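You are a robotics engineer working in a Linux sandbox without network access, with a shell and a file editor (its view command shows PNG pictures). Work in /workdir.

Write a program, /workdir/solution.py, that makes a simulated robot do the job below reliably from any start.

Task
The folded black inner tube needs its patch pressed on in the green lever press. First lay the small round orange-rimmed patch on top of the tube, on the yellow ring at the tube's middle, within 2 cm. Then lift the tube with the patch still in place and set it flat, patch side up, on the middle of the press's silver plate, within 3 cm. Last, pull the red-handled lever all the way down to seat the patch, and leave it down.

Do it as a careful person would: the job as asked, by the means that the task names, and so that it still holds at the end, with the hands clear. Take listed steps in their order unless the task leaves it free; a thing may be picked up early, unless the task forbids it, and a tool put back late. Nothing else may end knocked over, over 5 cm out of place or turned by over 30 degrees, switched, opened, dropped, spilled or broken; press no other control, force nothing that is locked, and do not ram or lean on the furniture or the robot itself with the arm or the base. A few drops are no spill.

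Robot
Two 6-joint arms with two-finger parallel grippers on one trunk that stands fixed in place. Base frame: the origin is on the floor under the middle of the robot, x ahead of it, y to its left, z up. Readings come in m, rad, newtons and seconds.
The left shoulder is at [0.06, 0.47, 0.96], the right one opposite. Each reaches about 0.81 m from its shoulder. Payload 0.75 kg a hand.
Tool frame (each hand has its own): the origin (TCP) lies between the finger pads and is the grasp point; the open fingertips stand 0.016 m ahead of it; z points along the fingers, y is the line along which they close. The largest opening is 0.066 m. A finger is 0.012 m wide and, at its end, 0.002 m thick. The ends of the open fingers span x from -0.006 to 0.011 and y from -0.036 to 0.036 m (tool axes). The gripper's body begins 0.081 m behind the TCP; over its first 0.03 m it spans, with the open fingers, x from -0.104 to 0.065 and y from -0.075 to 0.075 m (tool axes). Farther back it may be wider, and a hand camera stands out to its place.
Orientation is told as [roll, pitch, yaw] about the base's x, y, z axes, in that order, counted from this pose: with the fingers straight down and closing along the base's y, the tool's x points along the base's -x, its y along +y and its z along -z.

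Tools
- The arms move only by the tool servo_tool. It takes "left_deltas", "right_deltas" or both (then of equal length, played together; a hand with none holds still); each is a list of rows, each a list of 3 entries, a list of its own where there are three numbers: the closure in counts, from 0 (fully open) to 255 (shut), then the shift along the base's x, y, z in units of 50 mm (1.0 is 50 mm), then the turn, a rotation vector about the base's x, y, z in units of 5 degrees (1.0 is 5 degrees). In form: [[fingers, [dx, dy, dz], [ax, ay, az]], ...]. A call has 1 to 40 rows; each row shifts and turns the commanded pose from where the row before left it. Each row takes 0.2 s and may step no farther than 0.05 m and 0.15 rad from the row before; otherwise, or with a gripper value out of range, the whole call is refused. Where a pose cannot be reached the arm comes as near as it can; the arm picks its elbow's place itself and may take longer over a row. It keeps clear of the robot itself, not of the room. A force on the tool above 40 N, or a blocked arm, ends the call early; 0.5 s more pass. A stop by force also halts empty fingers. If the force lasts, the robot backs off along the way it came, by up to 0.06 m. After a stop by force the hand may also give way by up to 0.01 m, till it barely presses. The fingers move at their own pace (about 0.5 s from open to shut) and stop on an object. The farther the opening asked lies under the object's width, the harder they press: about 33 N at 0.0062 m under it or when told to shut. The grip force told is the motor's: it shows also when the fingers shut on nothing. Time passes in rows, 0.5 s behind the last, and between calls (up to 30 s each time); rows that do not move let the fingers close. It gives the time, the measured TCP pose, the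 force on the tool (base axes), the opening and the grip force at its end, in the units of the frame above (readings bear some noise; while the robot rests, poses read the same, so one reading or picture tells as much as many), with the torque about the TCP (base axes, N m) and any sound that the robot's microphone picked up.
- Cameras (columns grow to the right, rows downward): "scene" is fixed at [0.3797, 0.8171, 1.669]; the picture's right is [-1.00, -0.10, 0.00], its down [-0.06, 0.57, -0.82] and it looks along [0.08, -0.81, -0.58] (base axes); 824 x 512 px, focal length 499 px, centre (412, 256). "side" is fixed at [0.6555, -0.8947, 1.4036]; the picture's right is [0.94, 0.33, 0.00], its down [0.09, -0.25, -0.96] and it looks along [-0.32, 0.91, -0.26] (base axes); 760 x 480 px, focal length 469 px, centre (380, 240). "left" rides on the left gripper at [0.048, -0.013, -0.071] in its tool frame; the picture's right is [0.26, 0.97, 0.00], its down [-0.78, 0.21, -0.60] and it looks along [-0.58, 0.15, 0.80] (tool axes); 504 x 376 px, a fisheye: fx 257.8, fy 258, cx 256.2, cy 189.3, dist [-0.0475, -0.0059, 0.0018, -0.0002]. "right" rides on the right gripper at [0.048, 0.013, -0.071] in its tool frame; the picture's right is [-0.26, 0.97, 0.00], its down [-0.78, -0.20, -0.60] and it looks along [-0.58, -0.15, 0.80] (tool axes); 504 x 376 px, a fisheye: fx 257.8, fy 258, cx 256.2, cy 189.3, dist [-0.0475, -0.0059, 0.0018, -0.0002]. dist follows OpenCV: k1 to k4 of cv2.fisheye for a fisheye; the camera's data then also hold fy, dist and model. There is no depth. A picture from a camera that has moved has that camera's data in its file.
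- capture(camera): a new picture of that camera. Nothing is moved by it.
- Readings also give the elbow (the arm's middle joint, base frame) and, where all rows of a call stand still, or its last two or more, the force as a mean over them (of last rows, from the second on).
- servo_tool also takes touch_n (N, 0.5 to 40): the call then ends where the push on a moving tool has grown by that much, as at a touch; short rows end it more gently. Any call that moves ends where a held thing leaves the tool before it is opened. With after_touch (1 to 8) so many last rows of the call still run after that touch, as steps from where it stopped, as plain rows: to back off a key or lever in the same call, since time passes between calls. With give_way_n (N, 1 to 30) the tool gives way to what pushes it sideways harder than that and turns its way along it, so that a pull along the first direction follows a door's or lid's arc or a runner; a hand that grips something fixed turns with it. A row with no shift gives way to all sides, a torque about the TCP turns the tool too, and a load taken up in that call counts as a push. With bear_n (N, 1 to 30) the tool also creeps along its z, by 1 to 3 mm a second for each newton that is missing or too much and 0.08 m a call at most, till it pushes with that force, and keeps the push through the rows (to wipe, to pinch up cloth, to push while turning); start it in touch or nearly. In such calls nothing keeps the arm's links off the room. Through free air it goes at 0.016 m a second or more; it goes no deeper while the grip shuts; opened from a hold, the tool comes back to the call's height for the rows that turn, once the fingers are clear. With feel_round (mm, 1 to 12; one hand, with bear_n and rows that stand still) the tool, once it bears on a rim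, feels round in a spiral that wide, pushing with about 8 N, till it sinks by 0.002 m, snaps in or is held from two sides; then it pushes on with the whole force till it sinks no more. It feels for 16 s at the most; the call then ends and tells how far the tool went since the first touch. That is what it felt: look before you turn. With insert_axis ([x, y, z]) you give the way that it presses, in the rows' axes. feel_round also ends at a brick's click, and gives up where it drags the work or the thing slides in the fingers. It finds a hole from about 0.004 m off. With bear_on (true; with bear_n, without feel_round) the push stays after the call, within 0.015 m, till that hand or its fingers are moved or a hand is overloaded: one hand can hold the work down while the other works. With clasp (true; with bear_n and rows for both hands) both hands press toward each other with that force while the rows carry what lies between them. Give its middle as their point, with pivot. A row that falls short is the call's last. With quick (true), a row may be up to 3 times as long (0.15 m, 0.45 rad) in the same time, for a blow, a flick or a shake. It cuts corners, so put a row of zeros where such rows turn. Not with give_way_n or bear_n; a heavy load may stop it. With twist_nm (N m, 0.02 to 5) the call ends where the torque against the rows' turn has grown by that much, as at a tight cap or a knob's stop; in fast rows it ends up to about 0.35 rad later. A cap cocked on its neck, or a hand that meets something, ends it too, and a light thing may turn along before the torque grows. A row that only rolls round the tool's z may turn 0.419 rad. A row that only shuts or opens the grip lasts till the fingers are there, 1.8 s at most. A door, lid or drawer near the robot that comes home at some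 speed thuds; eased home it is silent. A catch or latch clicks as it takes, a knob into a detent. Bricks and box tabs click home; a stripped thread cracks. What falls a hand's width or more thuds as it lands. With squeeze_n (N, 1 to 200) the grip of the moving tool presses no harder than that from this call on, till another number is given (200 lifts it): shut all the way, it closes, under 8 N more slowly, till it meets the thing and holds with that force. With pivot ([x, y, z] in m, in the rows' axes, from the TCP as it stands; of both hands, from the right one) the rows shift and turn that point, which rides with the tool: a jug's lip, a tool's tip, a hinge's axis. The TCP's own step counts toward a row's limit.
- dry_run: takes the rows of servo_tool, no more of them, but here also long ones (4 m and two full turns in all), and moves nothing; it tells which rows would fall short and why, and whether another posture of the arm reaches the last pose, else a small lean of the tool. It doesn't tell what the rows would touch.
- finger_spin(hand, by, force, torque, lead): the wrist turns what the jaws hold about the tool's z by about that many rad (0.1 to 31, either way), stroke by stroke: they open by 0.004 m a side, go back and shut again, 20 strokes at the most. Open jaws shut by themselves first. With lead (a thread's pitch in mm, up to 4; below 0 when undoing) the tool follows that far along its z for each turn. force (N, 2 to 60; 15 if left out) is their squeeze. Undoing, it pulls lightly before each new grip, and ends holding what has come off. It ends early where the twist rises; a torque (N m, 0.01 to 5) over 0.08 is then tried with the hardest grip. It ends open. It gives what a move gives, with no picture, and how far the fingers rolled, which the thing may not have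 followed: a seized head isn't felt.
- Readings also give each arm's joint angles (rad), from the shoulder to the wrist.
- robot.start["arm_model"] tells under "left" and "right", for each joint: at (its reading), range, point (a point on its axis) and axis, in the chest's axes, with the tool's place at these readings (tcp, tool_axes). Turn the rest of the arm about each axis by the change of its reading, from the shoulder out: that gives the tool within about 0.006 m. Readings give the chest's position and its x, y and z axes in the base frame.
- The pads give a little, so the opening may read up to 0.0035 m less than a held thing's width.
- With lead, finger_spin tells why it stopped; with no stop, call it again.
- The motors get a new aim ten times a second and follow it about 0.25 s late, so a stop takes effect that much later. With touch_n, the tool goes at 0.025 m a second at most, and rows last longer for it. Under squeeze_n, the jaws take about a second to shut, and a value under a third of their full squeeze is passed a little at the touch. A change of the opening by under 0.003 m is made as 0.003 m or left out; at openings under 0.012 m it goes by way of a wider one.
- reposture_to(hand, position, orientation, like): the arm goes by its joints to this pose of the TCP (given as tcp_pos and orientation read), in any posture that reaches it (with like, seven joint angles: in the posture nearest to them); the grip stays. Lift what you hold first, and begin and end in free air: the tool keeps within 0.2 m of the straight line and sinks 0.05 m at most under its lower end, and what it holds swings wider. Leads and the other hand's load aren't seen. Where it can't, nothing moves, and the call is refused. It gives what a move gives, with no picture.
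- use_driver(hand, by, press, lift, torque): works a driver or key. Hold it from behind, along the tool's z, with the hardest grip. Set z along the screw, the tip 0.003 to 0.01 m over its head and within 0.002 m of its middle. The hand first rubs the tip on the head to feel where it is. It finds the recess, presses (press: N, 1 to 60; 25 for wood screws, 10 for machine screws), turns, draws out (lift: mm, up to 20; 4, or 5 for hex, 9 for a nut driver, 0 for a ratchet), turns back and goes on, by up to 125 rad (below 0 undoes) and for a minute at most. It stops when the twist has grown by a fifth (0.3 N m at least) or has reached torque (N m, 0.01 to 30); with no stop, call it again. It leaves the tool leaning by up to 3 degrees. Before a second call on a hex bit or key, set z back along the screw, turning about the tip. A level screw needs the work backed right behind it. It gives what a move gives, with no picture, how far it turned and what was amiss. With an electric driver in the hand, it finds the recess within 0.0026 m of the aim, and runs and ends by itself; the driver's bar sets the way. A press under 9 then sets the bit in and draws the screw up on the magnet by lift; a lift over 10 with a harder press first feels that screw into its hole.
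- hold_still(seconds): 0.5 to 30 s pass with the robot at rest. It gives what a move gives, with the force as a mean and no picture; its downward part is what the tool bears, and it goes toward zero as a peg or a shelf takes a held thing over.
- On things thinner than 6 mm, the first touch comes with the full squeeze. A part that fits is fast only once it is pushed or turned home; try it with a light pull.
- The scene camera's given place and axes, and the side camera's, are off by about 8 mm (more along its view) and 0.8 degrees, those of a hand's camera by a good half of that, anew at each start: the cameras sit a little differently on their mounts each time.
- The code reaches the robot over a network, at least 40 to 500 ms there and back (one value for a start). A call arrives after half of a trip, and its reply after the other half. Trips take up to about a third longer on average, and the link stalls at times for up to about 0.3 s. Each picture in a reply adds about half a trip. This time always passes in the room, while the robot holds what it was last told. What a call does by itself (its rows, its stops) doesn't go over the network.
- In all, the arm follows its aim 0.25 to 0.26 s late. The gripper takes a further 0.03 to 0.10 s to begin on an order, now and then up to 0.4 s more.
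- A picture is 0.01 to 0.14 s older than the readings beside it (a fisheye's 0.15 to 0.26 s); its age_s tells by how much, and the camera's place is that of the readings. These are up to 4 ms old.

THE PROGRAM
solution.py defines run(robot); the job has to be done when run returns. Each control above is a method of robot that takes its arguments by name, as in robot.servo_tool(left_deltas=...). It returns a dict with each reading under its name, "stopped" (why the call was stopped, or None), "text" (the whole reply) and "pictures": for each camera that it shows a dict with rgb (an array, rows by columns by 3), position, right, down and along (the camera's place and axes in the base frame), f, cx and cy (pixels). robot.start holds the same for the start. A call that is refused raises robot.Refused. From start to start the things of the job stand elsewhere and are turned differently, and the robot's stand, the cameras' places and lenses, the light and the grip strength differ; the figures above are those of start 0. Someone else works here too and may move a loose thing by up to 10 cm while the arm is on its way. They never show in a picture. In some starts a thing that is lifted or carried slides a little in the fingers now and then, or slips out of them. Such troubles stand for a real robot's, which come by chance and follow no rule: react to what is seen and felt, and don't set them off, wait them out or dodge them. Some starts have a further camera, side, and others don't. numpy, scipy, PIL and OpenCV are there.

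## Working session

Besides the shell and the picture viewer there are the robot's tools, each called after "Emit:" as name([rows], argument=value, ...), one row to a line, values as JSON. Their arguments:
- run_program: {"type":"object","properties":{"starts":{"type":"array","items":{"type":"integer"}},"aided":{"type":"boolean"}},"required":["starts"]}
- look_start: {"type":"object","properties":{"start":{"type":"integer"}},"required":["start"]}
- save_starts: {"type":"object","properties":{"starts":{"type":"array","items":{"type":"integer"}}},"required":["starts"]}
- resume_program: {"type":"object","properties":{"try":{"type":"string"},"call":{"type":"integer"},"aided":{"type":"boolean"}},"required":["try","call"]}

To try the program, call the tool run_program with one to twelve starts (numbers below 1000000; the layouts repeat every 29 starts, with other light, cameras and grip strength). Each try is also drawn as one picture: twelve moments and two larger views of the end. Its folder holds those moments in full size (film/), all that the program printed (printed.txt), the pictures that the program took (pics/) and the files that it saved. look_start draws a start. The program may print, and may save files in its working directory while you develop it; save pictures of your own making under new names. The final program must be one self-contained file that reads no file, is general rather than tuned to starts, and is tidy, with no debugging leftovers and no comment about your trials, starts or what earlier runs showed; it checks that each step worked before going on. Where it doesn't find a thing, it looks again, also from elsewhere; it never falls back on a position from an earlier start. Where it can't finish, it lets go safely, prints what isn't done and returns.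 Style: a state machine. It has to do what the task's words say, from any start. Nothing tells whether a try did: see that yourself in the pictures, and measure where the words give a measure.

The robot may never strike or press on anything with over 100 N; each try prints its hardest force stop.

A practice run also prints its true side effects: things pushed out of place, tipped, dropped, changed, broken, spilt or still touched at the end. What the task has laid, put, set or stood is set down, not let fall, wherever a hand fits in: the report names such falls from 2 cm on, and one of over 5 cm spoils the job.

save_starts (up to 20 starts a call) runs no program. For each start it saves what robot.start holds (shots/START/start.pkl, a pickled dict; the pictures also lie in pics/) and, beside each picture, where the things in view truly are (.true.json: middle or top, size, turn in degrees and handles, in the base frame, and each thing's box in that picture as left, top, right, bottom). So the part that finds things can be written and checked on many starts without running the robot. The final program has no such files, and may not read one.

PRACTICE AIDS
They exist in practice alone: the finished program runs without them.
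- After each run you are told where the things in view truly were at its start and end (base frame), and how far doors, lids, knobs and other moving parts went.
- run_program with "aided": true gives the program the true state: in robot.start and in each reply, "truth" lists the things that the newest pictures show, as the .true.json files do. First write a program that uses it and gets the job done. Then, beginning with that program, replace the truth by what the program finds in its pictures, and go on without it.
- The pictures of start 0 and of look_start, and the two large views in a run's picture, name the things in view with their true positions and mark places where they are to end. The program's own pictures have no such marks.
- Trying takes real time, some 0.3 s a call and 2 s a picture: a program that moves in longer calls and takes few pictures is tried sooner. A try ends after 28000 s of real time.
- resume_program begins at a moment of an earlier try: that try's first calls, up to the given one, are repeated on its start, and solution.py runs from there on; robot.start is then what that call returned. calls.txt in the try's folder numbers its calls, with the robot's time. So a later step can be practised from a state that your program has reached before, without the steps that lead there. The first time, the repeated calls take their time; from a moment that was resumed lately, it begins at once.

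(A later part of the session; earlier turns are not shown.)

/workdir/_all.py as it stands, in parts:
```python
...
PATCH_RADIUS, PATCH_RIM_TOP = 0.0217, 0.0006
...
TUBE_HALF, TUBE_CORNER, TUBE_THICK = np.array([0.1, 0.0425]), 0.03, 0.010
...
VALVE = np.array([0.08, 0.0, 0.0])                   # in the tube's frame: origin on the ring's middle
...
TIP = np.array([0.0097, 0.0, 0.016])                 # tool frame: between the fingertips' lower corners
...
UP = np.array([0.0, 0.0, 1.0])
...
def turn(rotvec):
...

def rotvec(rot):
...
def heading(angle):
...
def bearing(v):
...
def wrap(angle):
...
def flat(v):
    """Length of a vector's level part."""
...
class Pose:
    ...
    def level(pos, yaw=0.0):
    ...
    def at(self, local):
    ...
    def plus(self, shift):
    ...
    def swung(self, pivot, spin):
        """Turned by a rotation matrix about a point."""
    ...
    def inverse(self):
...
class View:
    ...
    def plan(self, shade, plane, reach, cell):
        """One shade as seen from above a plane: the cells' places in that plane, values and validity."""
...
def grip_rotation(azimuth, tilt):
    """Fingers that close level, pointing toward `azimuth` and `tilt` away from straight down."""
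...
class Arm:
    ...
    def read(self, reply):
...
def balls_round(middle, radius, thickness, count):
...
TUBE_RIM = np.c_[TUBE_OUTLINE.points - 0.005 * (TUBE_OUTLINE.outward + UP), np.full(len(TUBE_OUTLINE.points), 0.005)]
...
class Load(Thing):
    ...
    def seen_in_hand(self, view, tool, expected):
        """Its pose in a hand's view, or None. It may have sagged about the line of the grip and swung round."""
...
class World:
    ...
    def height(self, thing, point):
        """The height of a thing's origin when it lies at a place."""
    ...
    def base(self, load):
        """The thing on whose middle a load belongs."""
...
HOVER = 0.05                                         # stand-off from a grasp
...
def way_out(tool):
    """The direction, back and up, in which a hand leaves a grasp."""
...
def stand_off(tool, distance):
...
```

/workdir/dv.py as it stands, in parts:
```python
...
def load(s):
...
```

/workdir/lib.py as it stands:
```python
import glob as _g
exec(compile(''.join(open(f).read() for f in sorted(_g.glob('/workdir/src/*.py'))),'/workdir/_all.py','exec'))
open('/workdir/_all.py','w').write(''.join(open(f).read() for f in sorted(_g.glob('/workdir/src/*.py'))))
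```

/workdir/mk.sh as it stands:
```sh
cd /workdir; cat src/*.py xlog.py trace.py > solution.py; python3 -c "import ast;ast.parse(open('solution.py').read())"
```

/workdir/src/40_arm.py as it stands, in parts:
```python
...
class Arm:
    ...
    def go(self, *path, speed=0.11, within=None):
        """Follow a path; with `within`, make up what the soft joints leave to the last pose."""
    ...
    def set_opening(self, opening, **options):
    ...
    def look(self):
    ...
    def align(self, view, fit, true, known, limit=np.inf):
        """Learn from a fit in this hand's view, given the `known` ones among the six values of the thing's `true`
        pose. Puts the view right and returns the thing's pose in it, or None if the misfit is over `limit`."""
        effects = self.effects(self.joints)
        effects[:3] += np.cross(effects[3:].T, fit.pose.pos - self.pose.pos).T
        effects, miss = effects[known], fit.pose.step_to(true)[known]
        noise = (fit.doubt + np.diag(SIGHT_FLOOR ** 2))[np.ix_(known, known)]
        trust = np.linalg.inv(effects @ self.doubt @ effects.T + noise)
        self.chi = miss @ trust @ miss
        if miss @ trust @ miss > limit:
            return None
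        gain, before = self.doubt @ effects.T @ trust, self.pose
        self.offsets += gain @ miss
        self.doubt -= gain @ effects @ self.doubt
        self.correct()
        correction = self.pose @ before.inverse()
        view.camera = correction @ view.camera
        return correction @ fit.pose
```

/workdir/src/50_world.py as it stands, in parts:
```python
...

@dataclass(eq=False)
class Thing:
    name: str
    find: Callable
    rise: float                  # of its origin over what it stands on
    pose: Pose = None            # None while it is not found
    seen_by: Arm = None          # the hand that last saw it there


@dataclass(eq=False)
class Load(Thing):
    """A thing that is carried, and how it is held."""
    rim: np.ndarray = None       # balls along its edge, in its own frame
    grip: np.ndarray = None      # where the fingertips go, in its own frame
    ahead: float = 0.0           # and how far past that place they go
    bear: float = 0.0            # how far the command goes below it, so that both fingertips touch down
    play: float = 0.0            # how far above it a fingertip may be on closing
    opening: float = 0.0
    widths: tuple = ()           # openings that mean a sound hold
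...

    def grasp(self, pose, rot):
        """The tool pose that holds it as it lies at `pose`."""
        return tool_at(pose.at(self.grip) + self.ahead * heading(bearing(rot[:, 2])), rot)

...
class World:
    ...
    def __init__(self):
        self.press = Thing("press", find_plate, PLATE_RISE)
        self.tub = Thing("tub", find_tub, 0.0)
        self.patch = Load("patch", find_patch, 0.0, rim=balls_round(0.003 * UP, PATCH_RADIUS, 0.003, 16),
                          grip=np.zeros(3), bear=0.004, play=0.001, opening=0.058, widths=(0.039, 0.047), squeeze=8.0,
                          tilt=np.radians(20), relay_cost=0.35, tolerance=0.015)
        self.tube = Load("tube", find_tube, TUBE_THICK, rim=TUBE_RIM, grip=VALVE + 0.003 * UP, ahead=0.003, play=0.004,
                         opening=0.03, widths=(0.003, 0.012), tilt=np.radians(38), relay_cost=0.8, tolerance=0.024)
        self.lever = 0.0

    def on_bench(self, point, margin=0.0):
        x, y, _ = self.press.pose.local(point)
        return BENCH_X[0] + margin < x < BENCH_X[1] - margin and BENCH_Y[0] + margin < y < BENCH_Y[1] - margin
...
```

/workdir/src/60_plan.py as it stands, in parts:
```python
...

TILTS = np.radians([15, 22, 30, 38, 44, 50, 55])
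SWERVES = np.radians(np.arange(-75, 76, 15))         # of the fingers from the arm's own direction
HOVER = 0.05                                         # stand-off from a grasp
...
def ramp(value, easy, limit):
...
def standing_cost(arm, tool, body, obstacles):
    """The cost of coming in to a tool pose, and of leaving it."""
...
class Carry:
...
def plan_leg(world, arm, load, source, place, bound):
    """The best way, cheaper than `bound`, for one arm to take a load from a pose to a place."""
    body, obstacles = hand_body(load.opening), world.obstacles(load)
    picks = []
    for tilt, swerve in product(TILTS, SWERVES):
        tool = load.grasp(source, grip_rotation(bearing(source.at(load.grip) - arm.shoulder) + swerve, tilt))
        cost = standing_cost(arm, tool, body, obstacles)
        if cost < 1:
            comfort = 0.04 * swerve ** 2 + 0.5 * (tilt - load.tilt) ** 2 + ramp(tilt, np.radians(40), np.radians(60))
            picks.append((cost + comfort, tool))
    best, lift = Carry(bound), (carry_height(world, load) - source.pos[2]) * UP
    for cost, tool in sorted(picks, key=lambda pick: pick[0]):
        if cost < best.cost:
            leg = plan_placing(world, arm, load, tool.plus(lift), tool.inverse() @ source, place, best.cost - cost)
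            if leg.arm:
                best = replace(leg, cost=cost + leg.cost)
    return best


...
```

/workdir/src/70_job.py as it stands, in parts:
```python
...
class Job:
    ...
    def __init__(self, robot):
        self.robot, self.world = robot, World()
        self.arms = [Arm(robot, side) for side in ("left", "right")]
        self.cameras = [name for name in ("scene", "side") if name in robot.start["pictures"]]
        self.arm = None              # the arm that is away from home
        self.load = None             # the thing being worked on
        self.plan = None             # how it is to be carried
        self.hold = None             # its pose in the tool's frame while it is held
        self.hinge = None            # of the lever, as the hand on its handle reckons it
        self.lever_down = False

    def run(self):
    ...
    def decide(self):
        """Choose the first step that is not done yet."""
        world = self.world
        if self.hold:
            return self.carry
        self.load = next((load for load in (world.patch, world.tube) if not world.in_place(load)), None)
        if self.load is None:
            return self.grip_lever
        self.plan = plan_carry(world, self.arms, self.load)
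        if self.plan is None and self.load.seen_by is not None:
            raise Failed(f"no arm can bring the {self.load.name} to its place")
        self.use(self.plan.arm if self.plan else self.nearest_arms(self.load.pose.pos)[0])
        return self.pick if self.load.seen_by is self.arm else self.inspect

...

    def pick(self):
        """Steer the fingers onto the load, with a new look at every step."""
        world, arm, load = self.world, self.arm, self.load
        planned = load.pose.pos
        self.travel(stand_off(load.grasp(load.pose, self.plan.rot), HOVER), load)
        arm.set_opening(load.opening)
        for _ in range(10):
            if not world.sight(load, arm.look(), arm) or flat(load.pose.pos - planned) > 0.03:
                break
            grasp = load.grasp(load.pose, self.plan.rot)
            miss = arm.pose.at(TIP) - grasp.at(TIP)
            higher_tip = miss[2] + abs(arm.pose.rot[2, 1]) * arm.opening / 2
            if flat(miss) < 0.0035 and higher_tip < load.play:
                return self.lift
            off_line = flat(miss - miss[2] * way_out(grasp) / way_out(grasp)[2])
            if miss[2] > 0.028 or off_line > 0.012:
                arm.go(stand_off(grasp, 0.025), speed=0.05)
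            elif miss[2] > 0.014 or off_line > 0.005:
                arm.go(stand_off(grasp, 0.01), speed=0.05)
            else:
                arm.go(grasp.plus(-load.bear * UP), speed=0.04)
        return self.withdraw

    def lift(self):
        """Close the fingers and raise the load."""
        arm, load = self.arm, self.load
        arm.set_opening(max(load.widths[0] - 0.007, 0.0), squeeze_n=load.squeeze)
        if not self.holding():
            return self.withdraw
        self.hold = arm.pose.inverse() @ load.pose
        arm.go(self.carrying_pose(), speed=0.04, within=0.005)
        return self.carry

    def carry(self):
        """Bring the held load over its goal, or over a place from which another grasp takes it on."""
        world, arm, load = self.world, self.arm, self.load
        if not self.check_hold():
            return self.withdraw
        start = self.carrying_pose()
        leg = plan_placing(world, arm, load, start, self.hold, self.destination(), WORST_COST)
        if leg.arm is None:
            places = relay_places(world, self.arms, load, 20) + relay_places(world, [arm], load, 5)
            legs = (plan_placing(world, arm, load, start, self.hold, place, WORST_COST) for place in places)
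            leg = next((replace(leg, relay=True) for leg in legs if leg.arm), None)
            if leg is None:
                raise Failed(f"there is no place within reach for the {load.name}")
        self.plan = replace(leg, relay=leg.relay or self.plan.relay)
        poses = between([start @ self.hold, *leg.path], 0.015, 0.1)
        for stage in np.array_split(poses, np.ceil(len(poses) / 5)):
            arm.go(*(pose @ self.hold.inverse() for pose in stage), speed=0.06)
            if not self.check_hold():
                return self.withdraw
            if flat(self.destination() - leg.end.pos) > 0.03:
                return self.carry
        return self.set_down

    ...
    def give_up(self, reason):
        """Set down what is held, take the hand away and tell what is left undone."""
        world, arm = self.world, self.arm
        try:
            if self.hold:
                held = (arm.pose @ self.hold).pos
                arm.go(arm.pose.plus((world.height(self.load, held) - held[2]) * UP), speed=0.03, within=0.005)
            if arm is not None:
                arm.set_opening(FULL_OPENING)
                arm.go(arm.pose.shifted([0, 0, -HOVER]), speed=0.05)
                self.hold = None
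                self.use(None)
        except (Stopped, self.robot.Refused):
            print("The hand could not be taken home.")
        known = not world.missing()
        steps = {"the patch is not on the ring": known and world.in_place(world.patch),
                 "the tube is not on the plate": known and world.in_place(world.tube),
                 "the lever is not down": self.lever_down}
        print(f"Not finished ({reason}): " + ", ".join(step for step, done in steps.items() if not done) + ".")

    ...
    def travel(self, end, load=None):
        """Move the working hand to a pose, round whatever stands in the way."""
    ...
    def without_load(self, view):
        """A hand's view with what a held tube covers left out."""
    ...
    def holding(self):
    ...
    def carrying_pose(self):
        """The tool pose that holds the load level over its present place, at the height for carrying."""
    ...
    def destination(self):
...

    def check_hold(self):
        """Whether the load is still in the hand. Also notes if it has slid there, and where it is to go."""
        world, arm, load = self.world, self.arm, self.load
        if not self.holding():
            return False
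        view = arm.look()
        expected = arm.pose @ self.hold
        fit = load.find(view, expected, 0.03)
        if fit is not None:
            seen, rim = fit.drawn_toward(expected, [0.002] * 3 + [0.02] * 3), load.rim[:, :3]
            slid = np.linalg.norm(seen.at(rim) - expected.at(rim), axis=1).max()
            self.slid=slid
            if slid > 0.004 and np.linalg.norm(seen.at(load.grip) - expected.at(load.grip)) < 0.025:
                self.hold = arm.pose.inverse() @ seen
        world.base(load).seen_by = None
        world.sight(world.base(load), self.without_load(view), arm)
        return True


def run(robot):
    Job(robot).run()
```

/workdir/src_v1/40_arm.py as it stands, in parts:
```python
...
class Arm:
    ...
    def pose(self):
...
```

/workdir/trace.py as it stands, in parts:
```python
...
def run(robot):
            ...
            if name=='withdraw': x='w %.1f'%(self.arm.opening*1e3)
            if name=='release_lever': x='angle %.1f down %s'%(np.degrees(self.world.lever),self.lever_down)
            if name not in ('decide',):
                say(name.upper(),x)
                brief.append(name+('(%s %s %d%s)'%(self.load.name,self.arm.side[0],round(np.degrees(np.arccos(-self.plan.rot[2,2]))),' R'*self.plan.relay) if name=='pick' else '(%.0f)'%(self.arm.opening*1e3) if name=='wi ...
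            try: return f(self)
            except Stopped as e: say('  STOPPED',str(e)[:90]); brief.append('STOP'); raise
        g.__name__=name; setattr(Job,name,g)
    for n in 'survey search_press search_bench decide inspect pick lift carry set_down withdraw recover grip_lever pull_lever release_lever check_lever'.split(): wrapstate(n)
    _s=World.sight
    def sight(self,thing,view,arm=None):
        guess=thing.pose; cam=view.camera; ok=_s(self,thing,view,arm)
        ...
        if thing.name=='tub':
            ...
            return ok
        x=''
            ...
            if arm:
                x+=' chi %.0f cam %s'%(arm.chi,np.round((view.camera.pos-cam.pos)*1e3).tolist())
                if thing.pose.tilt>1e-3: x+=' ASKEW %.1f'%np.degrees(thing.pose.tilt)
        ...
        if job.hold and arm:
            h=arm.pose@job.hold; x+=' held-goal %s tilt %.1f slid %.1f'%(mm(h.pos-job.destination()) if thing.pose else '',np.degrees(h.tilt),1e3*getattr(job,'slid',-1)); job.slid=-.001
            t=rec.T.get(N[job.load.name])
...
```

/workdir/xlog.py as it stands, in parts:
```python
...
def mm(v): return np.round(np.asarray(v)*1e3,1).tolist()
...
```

View /workdir/view/z.png

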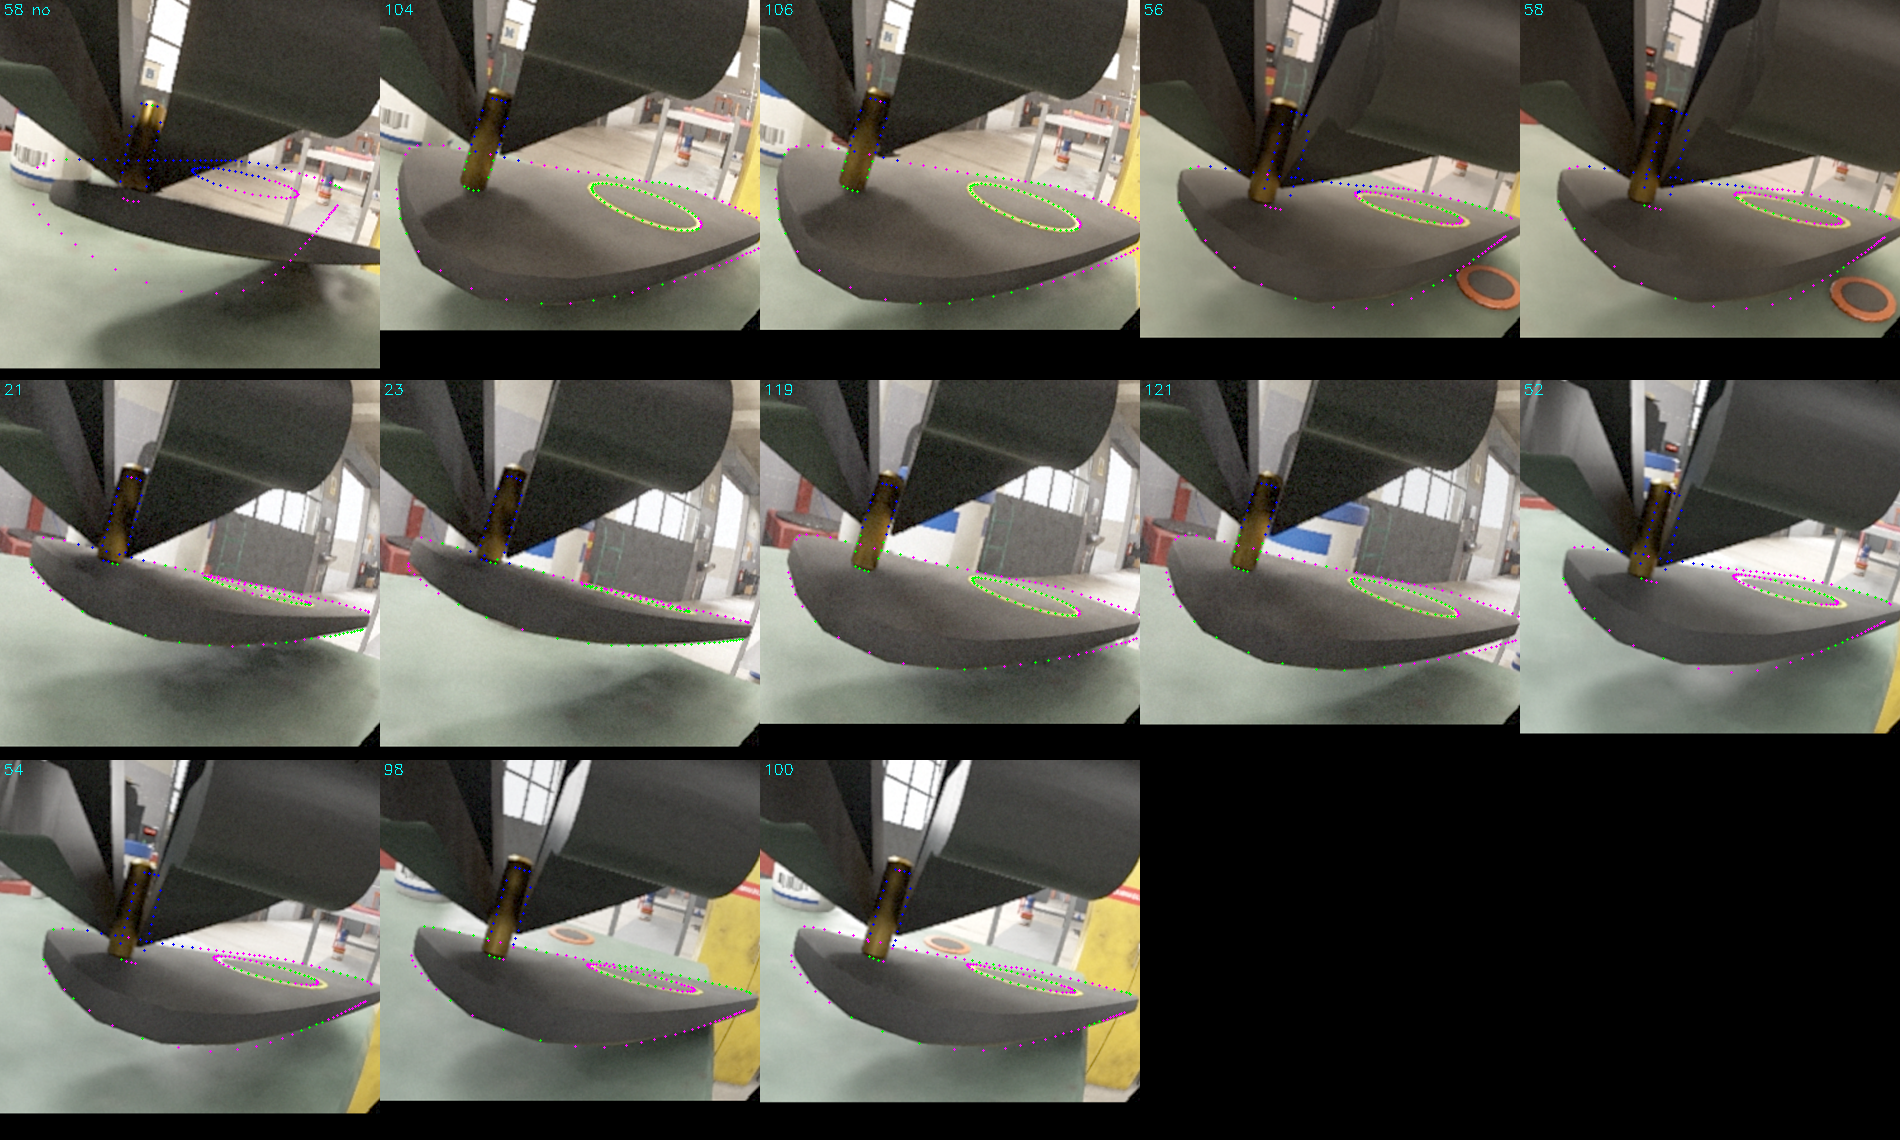

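```bash
cd /workdir && cat t_plan.py; nproc; free -g | head -2
```

```text
from lib import *
from dv import load
import sys,time,pickle
class R: pass
def setup(s):
    d,T=load(s); r=R(); r.start=dict(d); r.start['pictures']={}; arms=[Arm(r,h) for h in('left','right')]
    w=World(); w.press.pose=Pose.level(T['vulcaniser plate']['top'])
    w.tube.pose=Pose.level(T['folded inner tube']['centre'][:2]+[.89],np.pi/2); w.patch.pose=Pose.level(T['tube patch']['centre'][:2]+[.88])
    v=View(d['pictures']['scene']); w.sight(w.tub,v); return w,arms
def desc(w,c,load):
    if c is None: return 'NONE'
    t=load.grasp(load.pose,c.rot); hold=t.inverse()@load.pose; e=c.end@hold.inverse()
    ob=w.obstacles(load); b=hand_body(load.opening)
    return '%s%s c%.2f tilt %d az %d>%d st %.2f>%.2f gap %d>%d'%(c.arm.side[0],'*' if c.relay else ' ',c.cost,round(np.degrees(np.pi-t.tilt)),np.degrees(bearing(t.normal)),np.degrees(bearing(e.normal)),c.arm.stretch(t),c.arm.stretch(e),*(1e3*min(gap(placed(q,b),ob[0][0]),gap(placed(stand_off(q,HOVER),b),ob[0][0])) for q in (t,e)))
if __name__=='__main__':
  for s in [int(a) for a in sys.argv[1:]] or range(29):
    w,arms=setup(s); t0=time.time(); out=[]
    for load_ in (w.patch,w.tube):
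        for k in range(3):
            c=plan_carry(w,arms,load_); out.append(desc(w,c,load_))
            if c is None: break
            if load_ is w.tube:
                t=load_.grasp(load_.pose,c.rot); hold=t.inverse()@load_.pose; e=c.end@hold.inverse(); b=laden_body(load_,hold); ob=w.obstacles(load_)
                st=t.plus(.037*UP); path=c.path
                out[-1]+=' n%d gap %d'%(len(path),1e3*min(gap(placed(q,b),ob[0][0]) for q in between([st,*path],.01,.1)))
            w.put(load_,c.end)
            if not c.relay: break
    print(s,'%.1fs'%(time.time()-t0),'tub',w.tub.pose and np.round(w.press.pose.local(w.tub.pose.pos)[:2],2),' | '.join(out),flush=True)
2
               total        used        free      shared  buff/cache   available
Mem:               3           0           3           0           0           3
```

```bash
cd /workdir && python3 - <<'E'
p='src/50_world.py'; s=open(p).read()
a=s.index('@dataclass(eq=False)\nclass Load'); b=s.index('    def grasp(self')
s=s[:a]+'''@dataclass(eq=False)
class Load(Thing):
    """A thing that is carried, and how it is held."""
    rim: np.ndarray = None       # balls along its edge, in its own frame
    grip: np.ndarray = None      # where the fingertips go, in its own frame
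    ahead: float = 0.0           # and how far past that place they go
    leeway: tuple = ()           # how far they may be off on closing: ahead or behind, aside, above
    bear: float = 0.0            # how far the command goes below the place, so that both fingertips touch down
    tilts: tuple = ()            # of the hand, the best one first
    opening: float = 0.0
    widths: tuple = ()           # openings that mean a sound hold
    squeeze: float = 200.0
    most_sag: float = np.inf     # in the fingers, for it to be carried off
    relay_cost: float = 0.0      # of setting it down on the way, in the planner's terms
    tolerance: float = 0.0       # how far off its goal it may be seen to lie
    failed: tuple = ()           # the hand's rotations in grasps that came to nothing

'''+s[b:]
a=s.index('        self.patch = Load('); b=s.index('        self.lever = 0.0')
s=s[:a]+'''        self.patch = Load("patch", find_patch, 0.0, rim=balls_round(0.003 * UP, PATCH_RADIUS, 0.003, 16),
                          grip=np.zeros(3), leeway=(0.005, 0.005, 0.001), bear=0.004,
                          tilts=np.radians([22, 15, 30, 38, 44, 50, 55]), opening=0.058, widths=(0.039, 0.047),
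                          squeeze=8.0, relay_cost=0.35, tolerance=0.015)
        self.tube = Load("tube", find_tube, TUBE_THICK, rim=TUBE_RIM,
                         grip=VALVE + 0.004 * UP, ahead=-0.003, leeway=(0.0025, 0.005, 0.004),
                         tilts=np.radians([50, 55]), opening=0.03, widths=(0.0045, 0.009),
                         most_sag=np.radians(5), relay_cost=0.8, tolerance=0.024)
'''+s[b:]
open(p,'w').write(s)
p='src/60_plan.py'; s=open(p).read()
s=s.replace("TILTS = np.radians([15, 22, 30, 38, 44, 50, 55])\n","")
old=s[s.index("    for tilt, swerve in product(TILTS, SWERVES):"):s.index("    best, lift = Carry(bound)")]
new='''    for tilt, swerve in product(load.tilts, SWERVES):
        azimuth = bearing(source.at(load.grip) - arm.shoulder) + swerve
        tool = load.grasp(source, grip_rotation(azimuth, tilt))
        cost = standing_cost(arm, tool, body, obstacles)
        if cost < 1:
            cost += 0.04 * swerve ** 2 + 0.5 * (tilt - load.tilts[0]) ** 2 + ramp(tilt, np.radians(40), np.radians(60))
            overhang = abs((source.pos - source.at(load.grip)) @ heading(azimuth))     # makes the load sag
            repeats = sum(np.linalg.norm(rotvec(tool.rot @ rot.T)) < 0.2 for rot in load.failed)
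            picks.append((cost + ramp(overhang, 0.0, 0.08) + 0.1 * repeats, tool))
'''
s=s.replace(old,new); open(p,'w').write(s)
p='t_plan.py'; s=open(p).read()
s=s.replace("st=t.plus(.037*UP); path=c.path","st=t.plus(.037*UP); path=[q@hold.inverse() for q in c.path]; out[-1]+=' OFF %d'%(90+np.degrees(bearing(t.normal)))")
open(p,'w').write(s)
E
python3 t_plan.py
```

```text
0 0.7s tub [ 0.16 -0.33] r  c0.08 tilt 44 az 28>44 st 0.87>0.90 gap 88>130 | l  c0.51 tilt 50 az -23>37 st 0.78>0.73 gap 76>19 OFF 66 n3 gap 12
1 1.0s tub [ 0.1  -0.35] r  c0.29 tilt 50 az 48>44 st 0.82>0.93 gap 39>78 | l  c0.55 tilt 50 az -19>37 st 0.78>0.73 gap 46>17 OFF 70 n3 gap 10
2 2.0s tub [ 0.11 -0.33] r* c0.69 tilt 30 az 37>40 st 0.88>0.90 gap 137>141 | l  c0.33 tilt 50 az -47>-6 st 0.93>0.84 gap 136>140 | l  c0.59 tilt 50 az -15>43 st 0.73>0.78 gap 72>16 OFF 74 n3 gap 8
3 1.5s tub [ 0.16 -0.33] r  c0.00 tilt 22 az 55>42 st 0.67>0.86 gap 183>34 | l  c0.53 tilt 50 az -33>24 st 0.80>0.58 gap 41>22 OFF 56 n3 gap 15
4 0.6s tub [ 0.18 -0.33] r  c0.08 tilt 44 az 37>47 st 0.90>0.81 gap 56>145 | l  c0.51 tilt 50 az -28>30 st 0.72>0.70 gap 55>21 OFF 61 n3 gap 13
5 0.9s tub [ 0.21 -0.32] r  c0.09 tilt 44 az 31>42 st 0.81>0.91 gap 218>162 | l  c0.51 tilt 50 az -22>37 st 0.81>0.73 gap 76>19 OFF 67 n3 gap 11
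6 0.7s tub [ 0.21 -0.34] r  c0.04 tilt 38 az 35>47 st 0.76>0.90 gap 216>160 | l  c0.49 tilt 50 az -24>37 st 0.71>0.74 gap 92>20 OFF 65 n3 gap 13
7 1.0s tub [ 0.13 -0.33] r  c0.01 tilt 30 az 35>41 st 0.63>0.88 gap 173>70 | l  c0.50 tilt 50 az -29>30 st 0.82>0.70 gap 64>21 OFF 60 n3 gap 14
8 1.2s tub [ 0.13 -0.35] r  c0.26 tilt 50 az 46>45 st 0.79>0.92 gap 131>164 | l  c0.52 tilt 50 az -20>39 st 0.76>0.81 gap 81>18 OFF 69 n3 gap 10
9 1.1s tub [ 0.11 -0.31] r  c0.49 tilt 50 az 44>43 st 0.84>0.95 gap 97>101 | l  c0.54 tilt 50 az -33>24 st 0.79>0.74 gap 50>23 OFF 56 n3 gap 16
10 1.2s tub [ 0.18 -0.33] r  c0.25 tilt 44 az 23>35 st 0.75>0.95 gap 203>72 | l  c0.61 tilt 50 az -37>22 st 0.94>0.67 gap 50>24 OFF 52 n3 gap 17
11 1.8s tub [ 0.16 -0.33] r* c0.47 tilt 44 az 35>47 st 0.91>0.83 gap 89>183 | l  c0.04 tilt 38 az -47>-36 st 0.86>0.89 gap 153>60 | l  c0.60 tilt 50 az -15>42 st 0.76>0.71 gap 47>16 OFF 74 n3 gap 8
12 0.9s tub [ 0.12 -0.37] r  c0.04 tilt 38 az 39>55 st 0.82>0.88 gap 69>157 | l  c0.49 tilt 50 az -26>40 st 0.58>0.64 gap 112>21 OFF 63 n3 gap 13
13 0.7s tub [ 0.15 -0.35] r  c0.08 tilt 44 az 37>51 st 0.87>0.90 gap 95>178 | l  c0.50 tilt 50 az -22>42 st 0.65>0.71 gap 112>19 OFF 67 n3 gap 11
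14 0.9s tub [ 0.13 -0.31] r  c0.00 tilt 22 az 43>57 st 0.67>0.81 gap 103>100 | l  c0.51 tilt 50 az -23>39 st 0.62>0.66 gap 80>20 OFF 66 n3 gap 12
15 0.9s tub [ 0.21 -0.33] r  c0.04 tilt 38 az 29>45 st 0.89>0.83 gap 70>149 | l  c0.50 tilt 50 az -29>30 st 0.75>0.70 gap 63>21 OFF 60 n3 gap 14
16 1.0s tub [ 0.2  -0.33] r  c0.00 tilt 22 az 38>54 st 0.74>0.70 gap 102>172 | l  c0.51 tilt 50 az -29>24 st 0.69>0.58 gap 133>21 OFF 60 n2 gap 14
17 0.8s tub [ 0.14 -0.35] r  c0.15 tilt 38 az 2>32 st 0.92>0.86 gap 23>127 | l  c0.51 tilt 50 az -27>30 st 0.72>0.70 gap 50>20 OFF 62 n3 gap 13
18 1.4s tub [ 0.11 -0.37] r* c0.54 tilt 38 az 33>42 st 0.91>0.89 gap 79>127 | l  c0.15 tilt 44 az -30>-48 st 0.93>0.86 gap 157>47 | l  c1.17 tilt 50 az -42>28 st 0.76>0.72 gap 17>27 OFF 47 n3 gap 17
19 1.0s tub [ 0.11 -0.39] l  c0.47 tilt 50 az -45>-4 st 0.95>0.85 gap 119>124 | l  c0.90 tilt 50 az -43>28 st 0.74>0.72 gap 29>27 OFF 46 n3 gap 20
20 0.9s tub [ 0.17 -0.33] r  c0.01 tilt 30 az 37>37 st 0.68>0.90 gap 187>71 | l  c0.51 tilt 50 az -28>30 st 0.90>0.70 gap 59>21 OFF 61 n3 gap 14
21 1.7s tub [ 0.19 -0.31] r* c0.54 tilt 44 az 33>44 st 0.90>0.89 gap 169>212 | l  c0.11 tilt 44 az -44>-47 st 0.89>0.92 gap 157>36 | l  c0.72 tilt 50 az -11>58 st 0.83>0.85 gap 33>14 OFF 78 n3 gap 6
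22 1.2s tub [ 0.11 -0.27] l  c0.19 tilt 44 az -53>-53 st 0.94>0.79 gap 153>59 | l  c0.56 tilt 50 az -17>42 st 0.68>0.71 gap 64>17 OFF 72 n2 gap 9
23 1.5s tub [ 0.19 -0.33] r  c0.06 tilt 38 az 31>27 st 0.54>0.91 gap 213>32 | l  c0.74 tilt 55 az -10>39 st 0.83>0.64 gap 32>22 OFF 79 n3 gap 14
24 1.1s tub [ 0.09 -0.37] l  c0.05 tilt 38 az -35>-38 st 0.91>0.84 gap 134>108 | l  c0.56 tilt 50 az -17>47 st 0.71>0.69 gap 101>17 OFF 72 n3 gap 9
25 1.1s tub [ 0.11 -0.36] r  c0.19 tilt 44 az 52>39 st 0.74>0.94 gap 120>37 | l  c0.52 tilt 50 az -22>37 st 0.88>0.73 gap 61>18 OFF 67 n3 gap 11
26 0.9s tub [ 0.14 -0.35] r  c0.01 tilt 30 az 29>45 st 0.77>0.87 gap 91>117 | l  c0.50 tilt 50 az -29>30 st 0.76>0.70 gap 69>21 OFF 60 n3 gap 14
27 0.9s tub [ 0.18 -0.38] r  c0.01 tilt 30 az 44>41 st 0.77>0.91 gap 193>125 | l  c0.51 tilt 50 az -27>30 st 0.83>0.70 gap 54>20 OFF 62 n3 gap 13
28 1.7s tub [ 0.12 -0.33] r  c0.86 tilt 55 az 62>41 st 0.83>0.95 gap 105>87 | l  c0.51 tilt 50 az -33>24 st 0.84>0.74 gap 38>22 OFF 56 n3 gap 15
```

```bash
cd /workdir && python3 - <<'E'
p='src/70_job.py'; s=open(p).read()
a=s.index('    def pick(self):'); b=s.index('        start = self.carrying_pose()\n')
s=s[:a]+'''    def pick(self):
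        """Steer the fingers onto the load, with a new look at every step."""
        world, arm, load = self.world, self.arm, self.load
        planned, borne = load.pose.pos, 0.0
        self.travel(stand_off(load.grasp(load.pose, self.plan.rot), HOVER), load)
        arm.set_opening(load.opening)
        for _ in range(12):
            if not world.sight(load, arm.look(), arm):
                break
            if flat(load.pose.pos - planned) > 0.03:
                return self.withdraw
            grasp = load.grasp(load.pose, self.plan.rot)
            miss = arm.pose.at(TIP) - grasp.at(TIP)
            ahead, aside, above = miss @ turn(bearing(grasp.normal) * UP)
            aligned = abs(ahead) < load.leeway[0] and abs(aside) < load.leeway[1]
            if aligned and above + abs(arm.pose.rot[2, 1]) * arm.opening / 2 < load.leeway[2]:
                return self.lift
            off_line = flat(miss - above * way_out(grasp) / way_out(grasp)[2])
            if above < 0.014 and (aligned or not borne and off_line < 0.006):
                arm.go(grasp.plus(-load.bear * UP), speed=0.04)
                borne += load.bear
            else:
                distance = 0.025 if above > 0.028 or off_line > 0.012 else 0.01
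                arm.go(stand_off(grasp, distance).plus(borne * UP), speed=0.05)
                borne = 0.0
        return self.abandon_grasp

    def lift(self):
        """Close the fingers and raise the load, which has to come up level."""
        arm, load = self.arm, self.load
        arm.set_opening(max(load.widths[0] - 0.007, 0.0), squeeze_n=load.squeeze)
        if not self.holding():
            return self.abandon_grasp
        self.hold = arm.pose.inverse() @ load.pose
        arm.go(self.carrying_pose(), speed=0.04, within=0.005)
        if not self.check_hold() or (self.sag > load.most_sag and len(load.failed) < 4):
            return self.abandon_grasp
        return self.carry

    def abandon_grasp(self):
        """Put the load back and have the planner prefer another grasp."""
        self.load.failed += (self.plan.rot,)
        self.lower()
        return self.withdraw

    def carry(self):
        """Bring the held load over its goal, or over a place from which another grasp takes it on."""
        world, arm, load = self.world, self.arm, self.load
'''+s[b:]
s=s.replace('''        self.hinge = None ''','''        self.sag = 0.0               # how far it was last seen to have tipped in the fingers
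        self.hinge = None ''')
s=s.replace('''            if self.hold:
                held = (arm.pose @ self.hold).pos
                arm.go(arm.pose.plus((world.height(self.load, held) - held[2]) * UP), speed=0.03, within=0.005)
            if arm is not None:
''','''            if arm is not None:
                self.lower()
''')
a=s.index('    def check_hold(self):'); b=s.index('def run(robot):')
s=s[:a]+'''    def lower(self):
        """Lower what is held onto whatever is beneath it."""
        arm = self.arm
        if self.hold and self.holding():
            held = (arm.pose @ self.hold).pos
            arm.go(arm.pose.plus((self.world.height(self.load, held) - held[2]) * UP), speed=0.03, within=0.004)

    def check_hold(self):
        """Whether the load is still in the hand. Also notes how it has slid there, and where it is to go.
        Its sag is left out of the hold, since it tips back as it is set down."""
        world, arm, load = self.world, self.arm, self.load
        if not self.holding():
            return False
        view, expected = arm.look(), arm.pose @ self.hold
        seen = load.seen_in_hand(view, arm.pose, expected)
        self.sag = np.pi if seen is None else (expected.inverse() @ seen).tilt
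        if seen is not None:
            pivot, rim = expected.at(load.grip), load.rim[:, :3]
            slid = expected.swung(pivot, turn(wrap(seen.yaw - expected.yaw) * UP)).plus(seen.at(load.grip) - pivot)
            if np.linalg.norm(slid.at(rim) - expected.at(rim), axis=1).max() > 0.004:
                self.hold = arm.pose.inverse() @ slid
        world.base(load).seen_by = None
        world.sight(world.base(load), self.without_load(view), arm)
        return True


'''+s[b:]
open(p,'w').write(s)
p='src/40_arm.py'; s=open(p).read()
s=s.replace("        self.chi = miss @ trust @ miss\n",""); open(p,'w').write(s)
p='trace.py'; s=open(p).read()
s=s.replace("x+=' chi %.0f cam %s'%(arm.chi,np.round((view.camera.pos-cam.pos)*1e3).tolist())","x+=' cam %s'%(np.round((view.camera.pos-cam.pos)*1e3).tolist())")
s=s.replace("slid %.1f'%(mm(h.pos-job.destination()) if thing.pose else '',np.degrees(h.tilt),1e3*getattr(job,'slid',-1)); job.slid=-.001","sag %.1f w %.1f'%(mm(h.pos-job.destination()) if thing.pose else '',np.degrees(h.tilt),np.degrees(job.sag),arm.opening*1e3)")
s=s.replace("pick lift carry","pick lift abandon_grasp carry")
open(p,'w').write(s)
E
sh mk.sh; sed -n '/def recover/,/the lever/p' src/70_job.py
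```

```text
    def recover(self):
        """After a stop, back away from whatever was met."""
        arm, world = self.arm, self.world
        if self.hold and not self.holding():
            return self.withdraw
        arm.go(arm.pose.plus([-0.025, 0.0, 0.0 if self.hold else 0.015]), speed=0.04)
        if self.hold or world.missing():
            return self.survey
        arm.set_opening(FULL_OPENING)
        return self.inspect if self.load else self.decide

    # ------------------------------------------------------------ the lever
```

Emit:
run_program(starts=[0,1,2,3], aided=true)

```text
start 0: the program ran to its end; ended at 149 s after 95 calls; force stops 2, the hardest at 40 N; side effects: none; picture: runs/012_start0/film.png
truly, at the start (base frame, m): tube patch middle [0.642, -0.149, 0.881], turned 62.0 degrees; folded inner tube middle [0.548, 0.008, 0.897], turned 90.0 degrees; vulcaniser plate top [0.59, 0.25, 0.9], turned -90.0 degrees; tube vulcaniser clamp lever middle [0.659, 0.25, 1.116], turned to 0.0 degrees (shut 0.0, open 40.0); tube vulcaniser switch middle [0.436, 0.37, 0.83], turned to 0.0 degrees (shut 0.0, open 90.0)
truly, at the end (base frame, m): tube patch middle [0.587, 0.251, 0.909], turned 139.0 degrees; folded inner tube middle [0.584, 0.248, 0.917], turned 150.0 degrees; vulcaniser plate top [0.59, 0.25, 0.9], turned -90.0 degrees; tube vulcaniser clamp lever middle [0.63, 0.25, 1.009], turned to 38.1 degrees (shut 0.0, open 40.0); tube vulcaniser switch middle [0.436, 0.37, 0.83], turned to 0.0 degrees (shut 0.0, open 90.0)
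truly, parts that move: tube vulcaniser clamp lever turns from 0 (shut) to 40 (open) degrees: 0 at the start, 0 to 38.2 on the way, 38.1 at the end; tube vulcaniser switch turns from 0 (shut) to 90 (open) degrees: 0 at the start, 0 to 0 on the way, 0 at the end
Done: the patch is on the tube, the tube is on the plate and the lever is down.
survey inspect pick(patch r 44) lift carry set_down withdraw(42) inspect inspect pick(tube l 50) lift carry set_down withdraw(6) inspect grip_lever pull_lever release_lever(37) check_lever
t 149 believed misses 4.3 6.8 mounts [True, True]

start 1: the program ran to its end; ended at 457 s after 262 calls; force stops 0; side effects: vulcaniser arm was not taken as far as it goes; picture: runs/012_start1/film.png
truly, at the start (base frame, m): tube patch middle [0.597, -0.115, 0.881], turned -39.0 degrees; folded inner tube middle [0.568, 0.036, 0.897], turned 90.0 degrees; vulcaniser plate top [0.59, 0.25, 0.9], turned -90.0 degrees; tube vulcaniser clamp lever middle [0.659, 0.25, 1.116], turned to 0.0 degrees (shut 0.0, open 40.0); tube vulcaniser switch middle [0.436, 0.37, 0.83], turned to 0.0 degrees (shut 0.0, open 90.0)
truly, at the end (base frame, m): tube patch middle [0.52, 0.3, 0.909], turned 29.0 degrees; folded inner tube middle [0.524, 0.292, 0.917], turned 149.0 degrees; vulcaniser plate top [0.59, 0.25, 0.9], turned -90.0 degrees; tube vulcaniser clamp lever middle [0.659, 0.25, 1.116], turned to 0.0 degrees (shut 0.0, open 40.0); tube vulcaniser switch middle [0.436, 0.37, 0.83], turned to 0.0 degrees (shut 0.0, open 90.0)
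truly, parts that move: tube vulcaniser clamp lever turns from 0 (shut) to 40 (open) degrees: 0 at the start, 0 to 0 on the way, 0 at the end; tube vulcaniser switch turns from 0 (shut) to 90 (open) degrees: 0 at the start, 0 to 0 on the way, 0 at the end
Not finished (too many attempts at 'decide'): the tube is not on the plate, the lever is not down.
survey inspect pick(patch r 50) lift carry set_down withdraw(42) inspect inspect pick(tube l 50) lift abandon_grasp withdraw(6) inspect pick(tube l 50) lift carry set_down withdraw(6) inspect pick(tube l 50) withdraw(30) inspect pick(tube l 50) withdraw(30) inspect pick(tube l 50) withdraw(30) inspect pick(tube l 50) withdraw(30) inspect pick(tube l 50) withdraw(30) inspect pick(tube l 50) withdraw(30) inspect pick(tube l 50) withdraw(30) inspect pick(tube l 50) withdraw(30) inspect pick(tube l 50) withdraw(30) inspect pick(tube l 50) withdraw(30) inspect pick(tube l 50) withdraw(30) inspect pick(tube l 50) withdraw(30) inspect pick(tube l 50) withdraw(30) inspect pick(tube l 50) withdraw(30) inspect pick(tube l 50) withdraw(30) inspect pick(tube l 50) withdraw(30) inspect pick(tube l 50) withdraw(30) inspect pick(tube l 50) withdraw(30) inspect pick(tube l 50) withdraw(30) inspect
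t 457 believed misses 8.5 77.4 mounts [True, True]

start 2: the program ran to its end; ended at 467 s after 263 calls; force stops 0; side effects: vulcaniser arm was not taken as far as it goes; picture: runs/012_start2/film.png
truly, at the start (base frame, m): tube patch middle [0.554, -0.091, 0.881], turned 75.0 degrees; folded inner tube middle [0.571, 0.092, 0.897], turned 90.0 degrees; vulcaniser plate top [0.64, 0.3, 0.9], turned -90.0 degrees; tube vulcaniser clamp lever middle [0.709, 0.3, 1.116], turned to 0.0 degrees (shut 0.0, open 40.0); tube vulcaniser switch middle [0.486, 0.42, 0.83], turned to 0.0 degrees (shut 0.0, open 90.0)
truly, at the end (base frame, m): tube patch middle [0.559, 0.303, 0.909], turned 146.0 degrees; folded inner tube middle [0.558, 0.302, 0.917], turned 151.0 degrees; vulcaniser plate top [0.64, 0.3, 0.9], turned -90.0 degrees; tube vulcaniser clamp lever middle [0.709, 0.3, 1.116], turned to 0.0 degrees (shut 0.0, open 40.0); tube vulcaniser switch middle [0.486, 0.42, 0.83], turned to 0.0 degrees (shut 0.0, open 90.0)
truly, parts that move: tube vulcaniser clamp lever turns from 0 (shut) to 40 (open) degrees: 0 at the start, 0 to 0 on the way, 0 at the end; tube vulcaniser switch turns from 0 (shut) to 90 (open) degrees: 0 at the start, 0 to 0 on the way, 0 at the end
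Not finished (too many attempts at 'decide'): the tube is not on the plate, the lever is not down.
survey inspect pick(patch r 30 R) lift carry set_down withdraw(42) inspect inspect pick(patch l 44) lift carry set_down withdraw(42) inspect pick(tube l 50) lift carry set_down withdraw(6) inspect pick(tube l 50) withdraw(30) inspect pick(tube l 50) withdraw(30) inspect pick(tube l 50) withdraw(30) inspect pick(tube l 50) withdraw(30) inspect pick(tube l 50) withdraw(30) inspect pick(tube l 50) withdraw(30) inspect pick(tube l 50) withdraw(30) inspect pick(tube l 50) withdraw(30) inspect pick(tube l 50) withdraw(30) inspect pick(tube l 50) withdraw(30) inspect pick(tube l 50) withdraw(30) inspect pick(tube l 50) withdraw(30) inspect pick(tube l 50) withdraw(30) inspect pick(tube l 50) withdraw(30) inspect pick(tube l 50) withdraw(30) inspect pick(tube l 50) withdraw(30) inspect pick(tube l 50) withdraw(30) inspect pick(tube l 50) withdraw(30) inspect pick(tube l 50) withdraw(30) inspect
t 467 believed misses 2.5 82.5 mounts [True, True]

start 3: the program ran to its end; ended at 269 s after 251 calls; force stops 22, the hardest at 56 N; side effects: barrow tube is still touched; vulcaniser arm was not taken as far as it goes; picture: runs/012_start3/film.png
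truly, at the start (base frame, m): tube patch middle [0.321, -0.095, 0.881], turned -22.0 degrees; folded inner tube middle [0.479, -0.08, 0.897], turned 90.0 degrees; vulcaniser plate top [0.44, 0.2, 0.9], turned -90.0 degrees; tube vulcaniser clamp lever middle [0.509, 0.2, 1.116], turned to 0.0 degrees (shut 0.0, open 40.0); tube vulcaniser switch middle [0.286, 0.32, 0.83], turned to 0.0 degrees (shut 0.0, open 90.0)
truly, at the end (base frame, m): tube patch middle [0.435, 0.233, 0.909], turned 19.0 degrees; folded inner tube middle [0.427, 0.229, 0.918], turned 143.0 degrees; vulcaniser plate top [0.44, 0.2, 0.9], turned -90.0 degrees; tube vulcaniser clamp lever middle [0.509, 0.2, 1.116], turned to 0.0 degrees (shut 0.0, open 40.0); tube vulcaniser switch middle [0.286, 0.32, 0.83], turned to 0.0 degrees (shut 0.0, open 90.0)
truly, parts that move: tube vulcaniser clamp lever turns from 0 (shut) to 40 (open) degrees: 0 at the start, 0 to 0 on the way, 0 at the end; tube vulcaniser switch turns from 0 (shut) to 90 (open) degrees: 0 at the start, 0 to 0 on the way, 0 at the end
The hand could not be taken home.
Not finished (too many attempts at 'decide'): the tube is not on the plate, the lever is not down.
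survey inspect pick(patch r 22) lift carry set_down withdraw(42) inspect inspect pick(tube l 50) lift carry set_down carry set_down STOP recover survey carry set_down STOP recover survey carry set_down STOP recover survey carry set_down STOP recover survey carry set_down STOP recover survey carry set_down STOP recover survey carry set_down STOP recover survey carry set_down STOP recover survey carry set_down STOP recover survey carry set_down STOP recover survey carry set_down STOP recover survey carry set_down STOP recover survey carry set_down STOP recover survey carry set_down STOP recover survey carry set_down STOP recover survey carry set_down STOP recover survey carry set_down STOP recover survey carry set_down STOP recover survey carry set_down STOP recover survey carry set_down STOP recover survey carry set_down STOP recover survey
t 269 believed misses 5.9 286.1 mounts [True, True]
```

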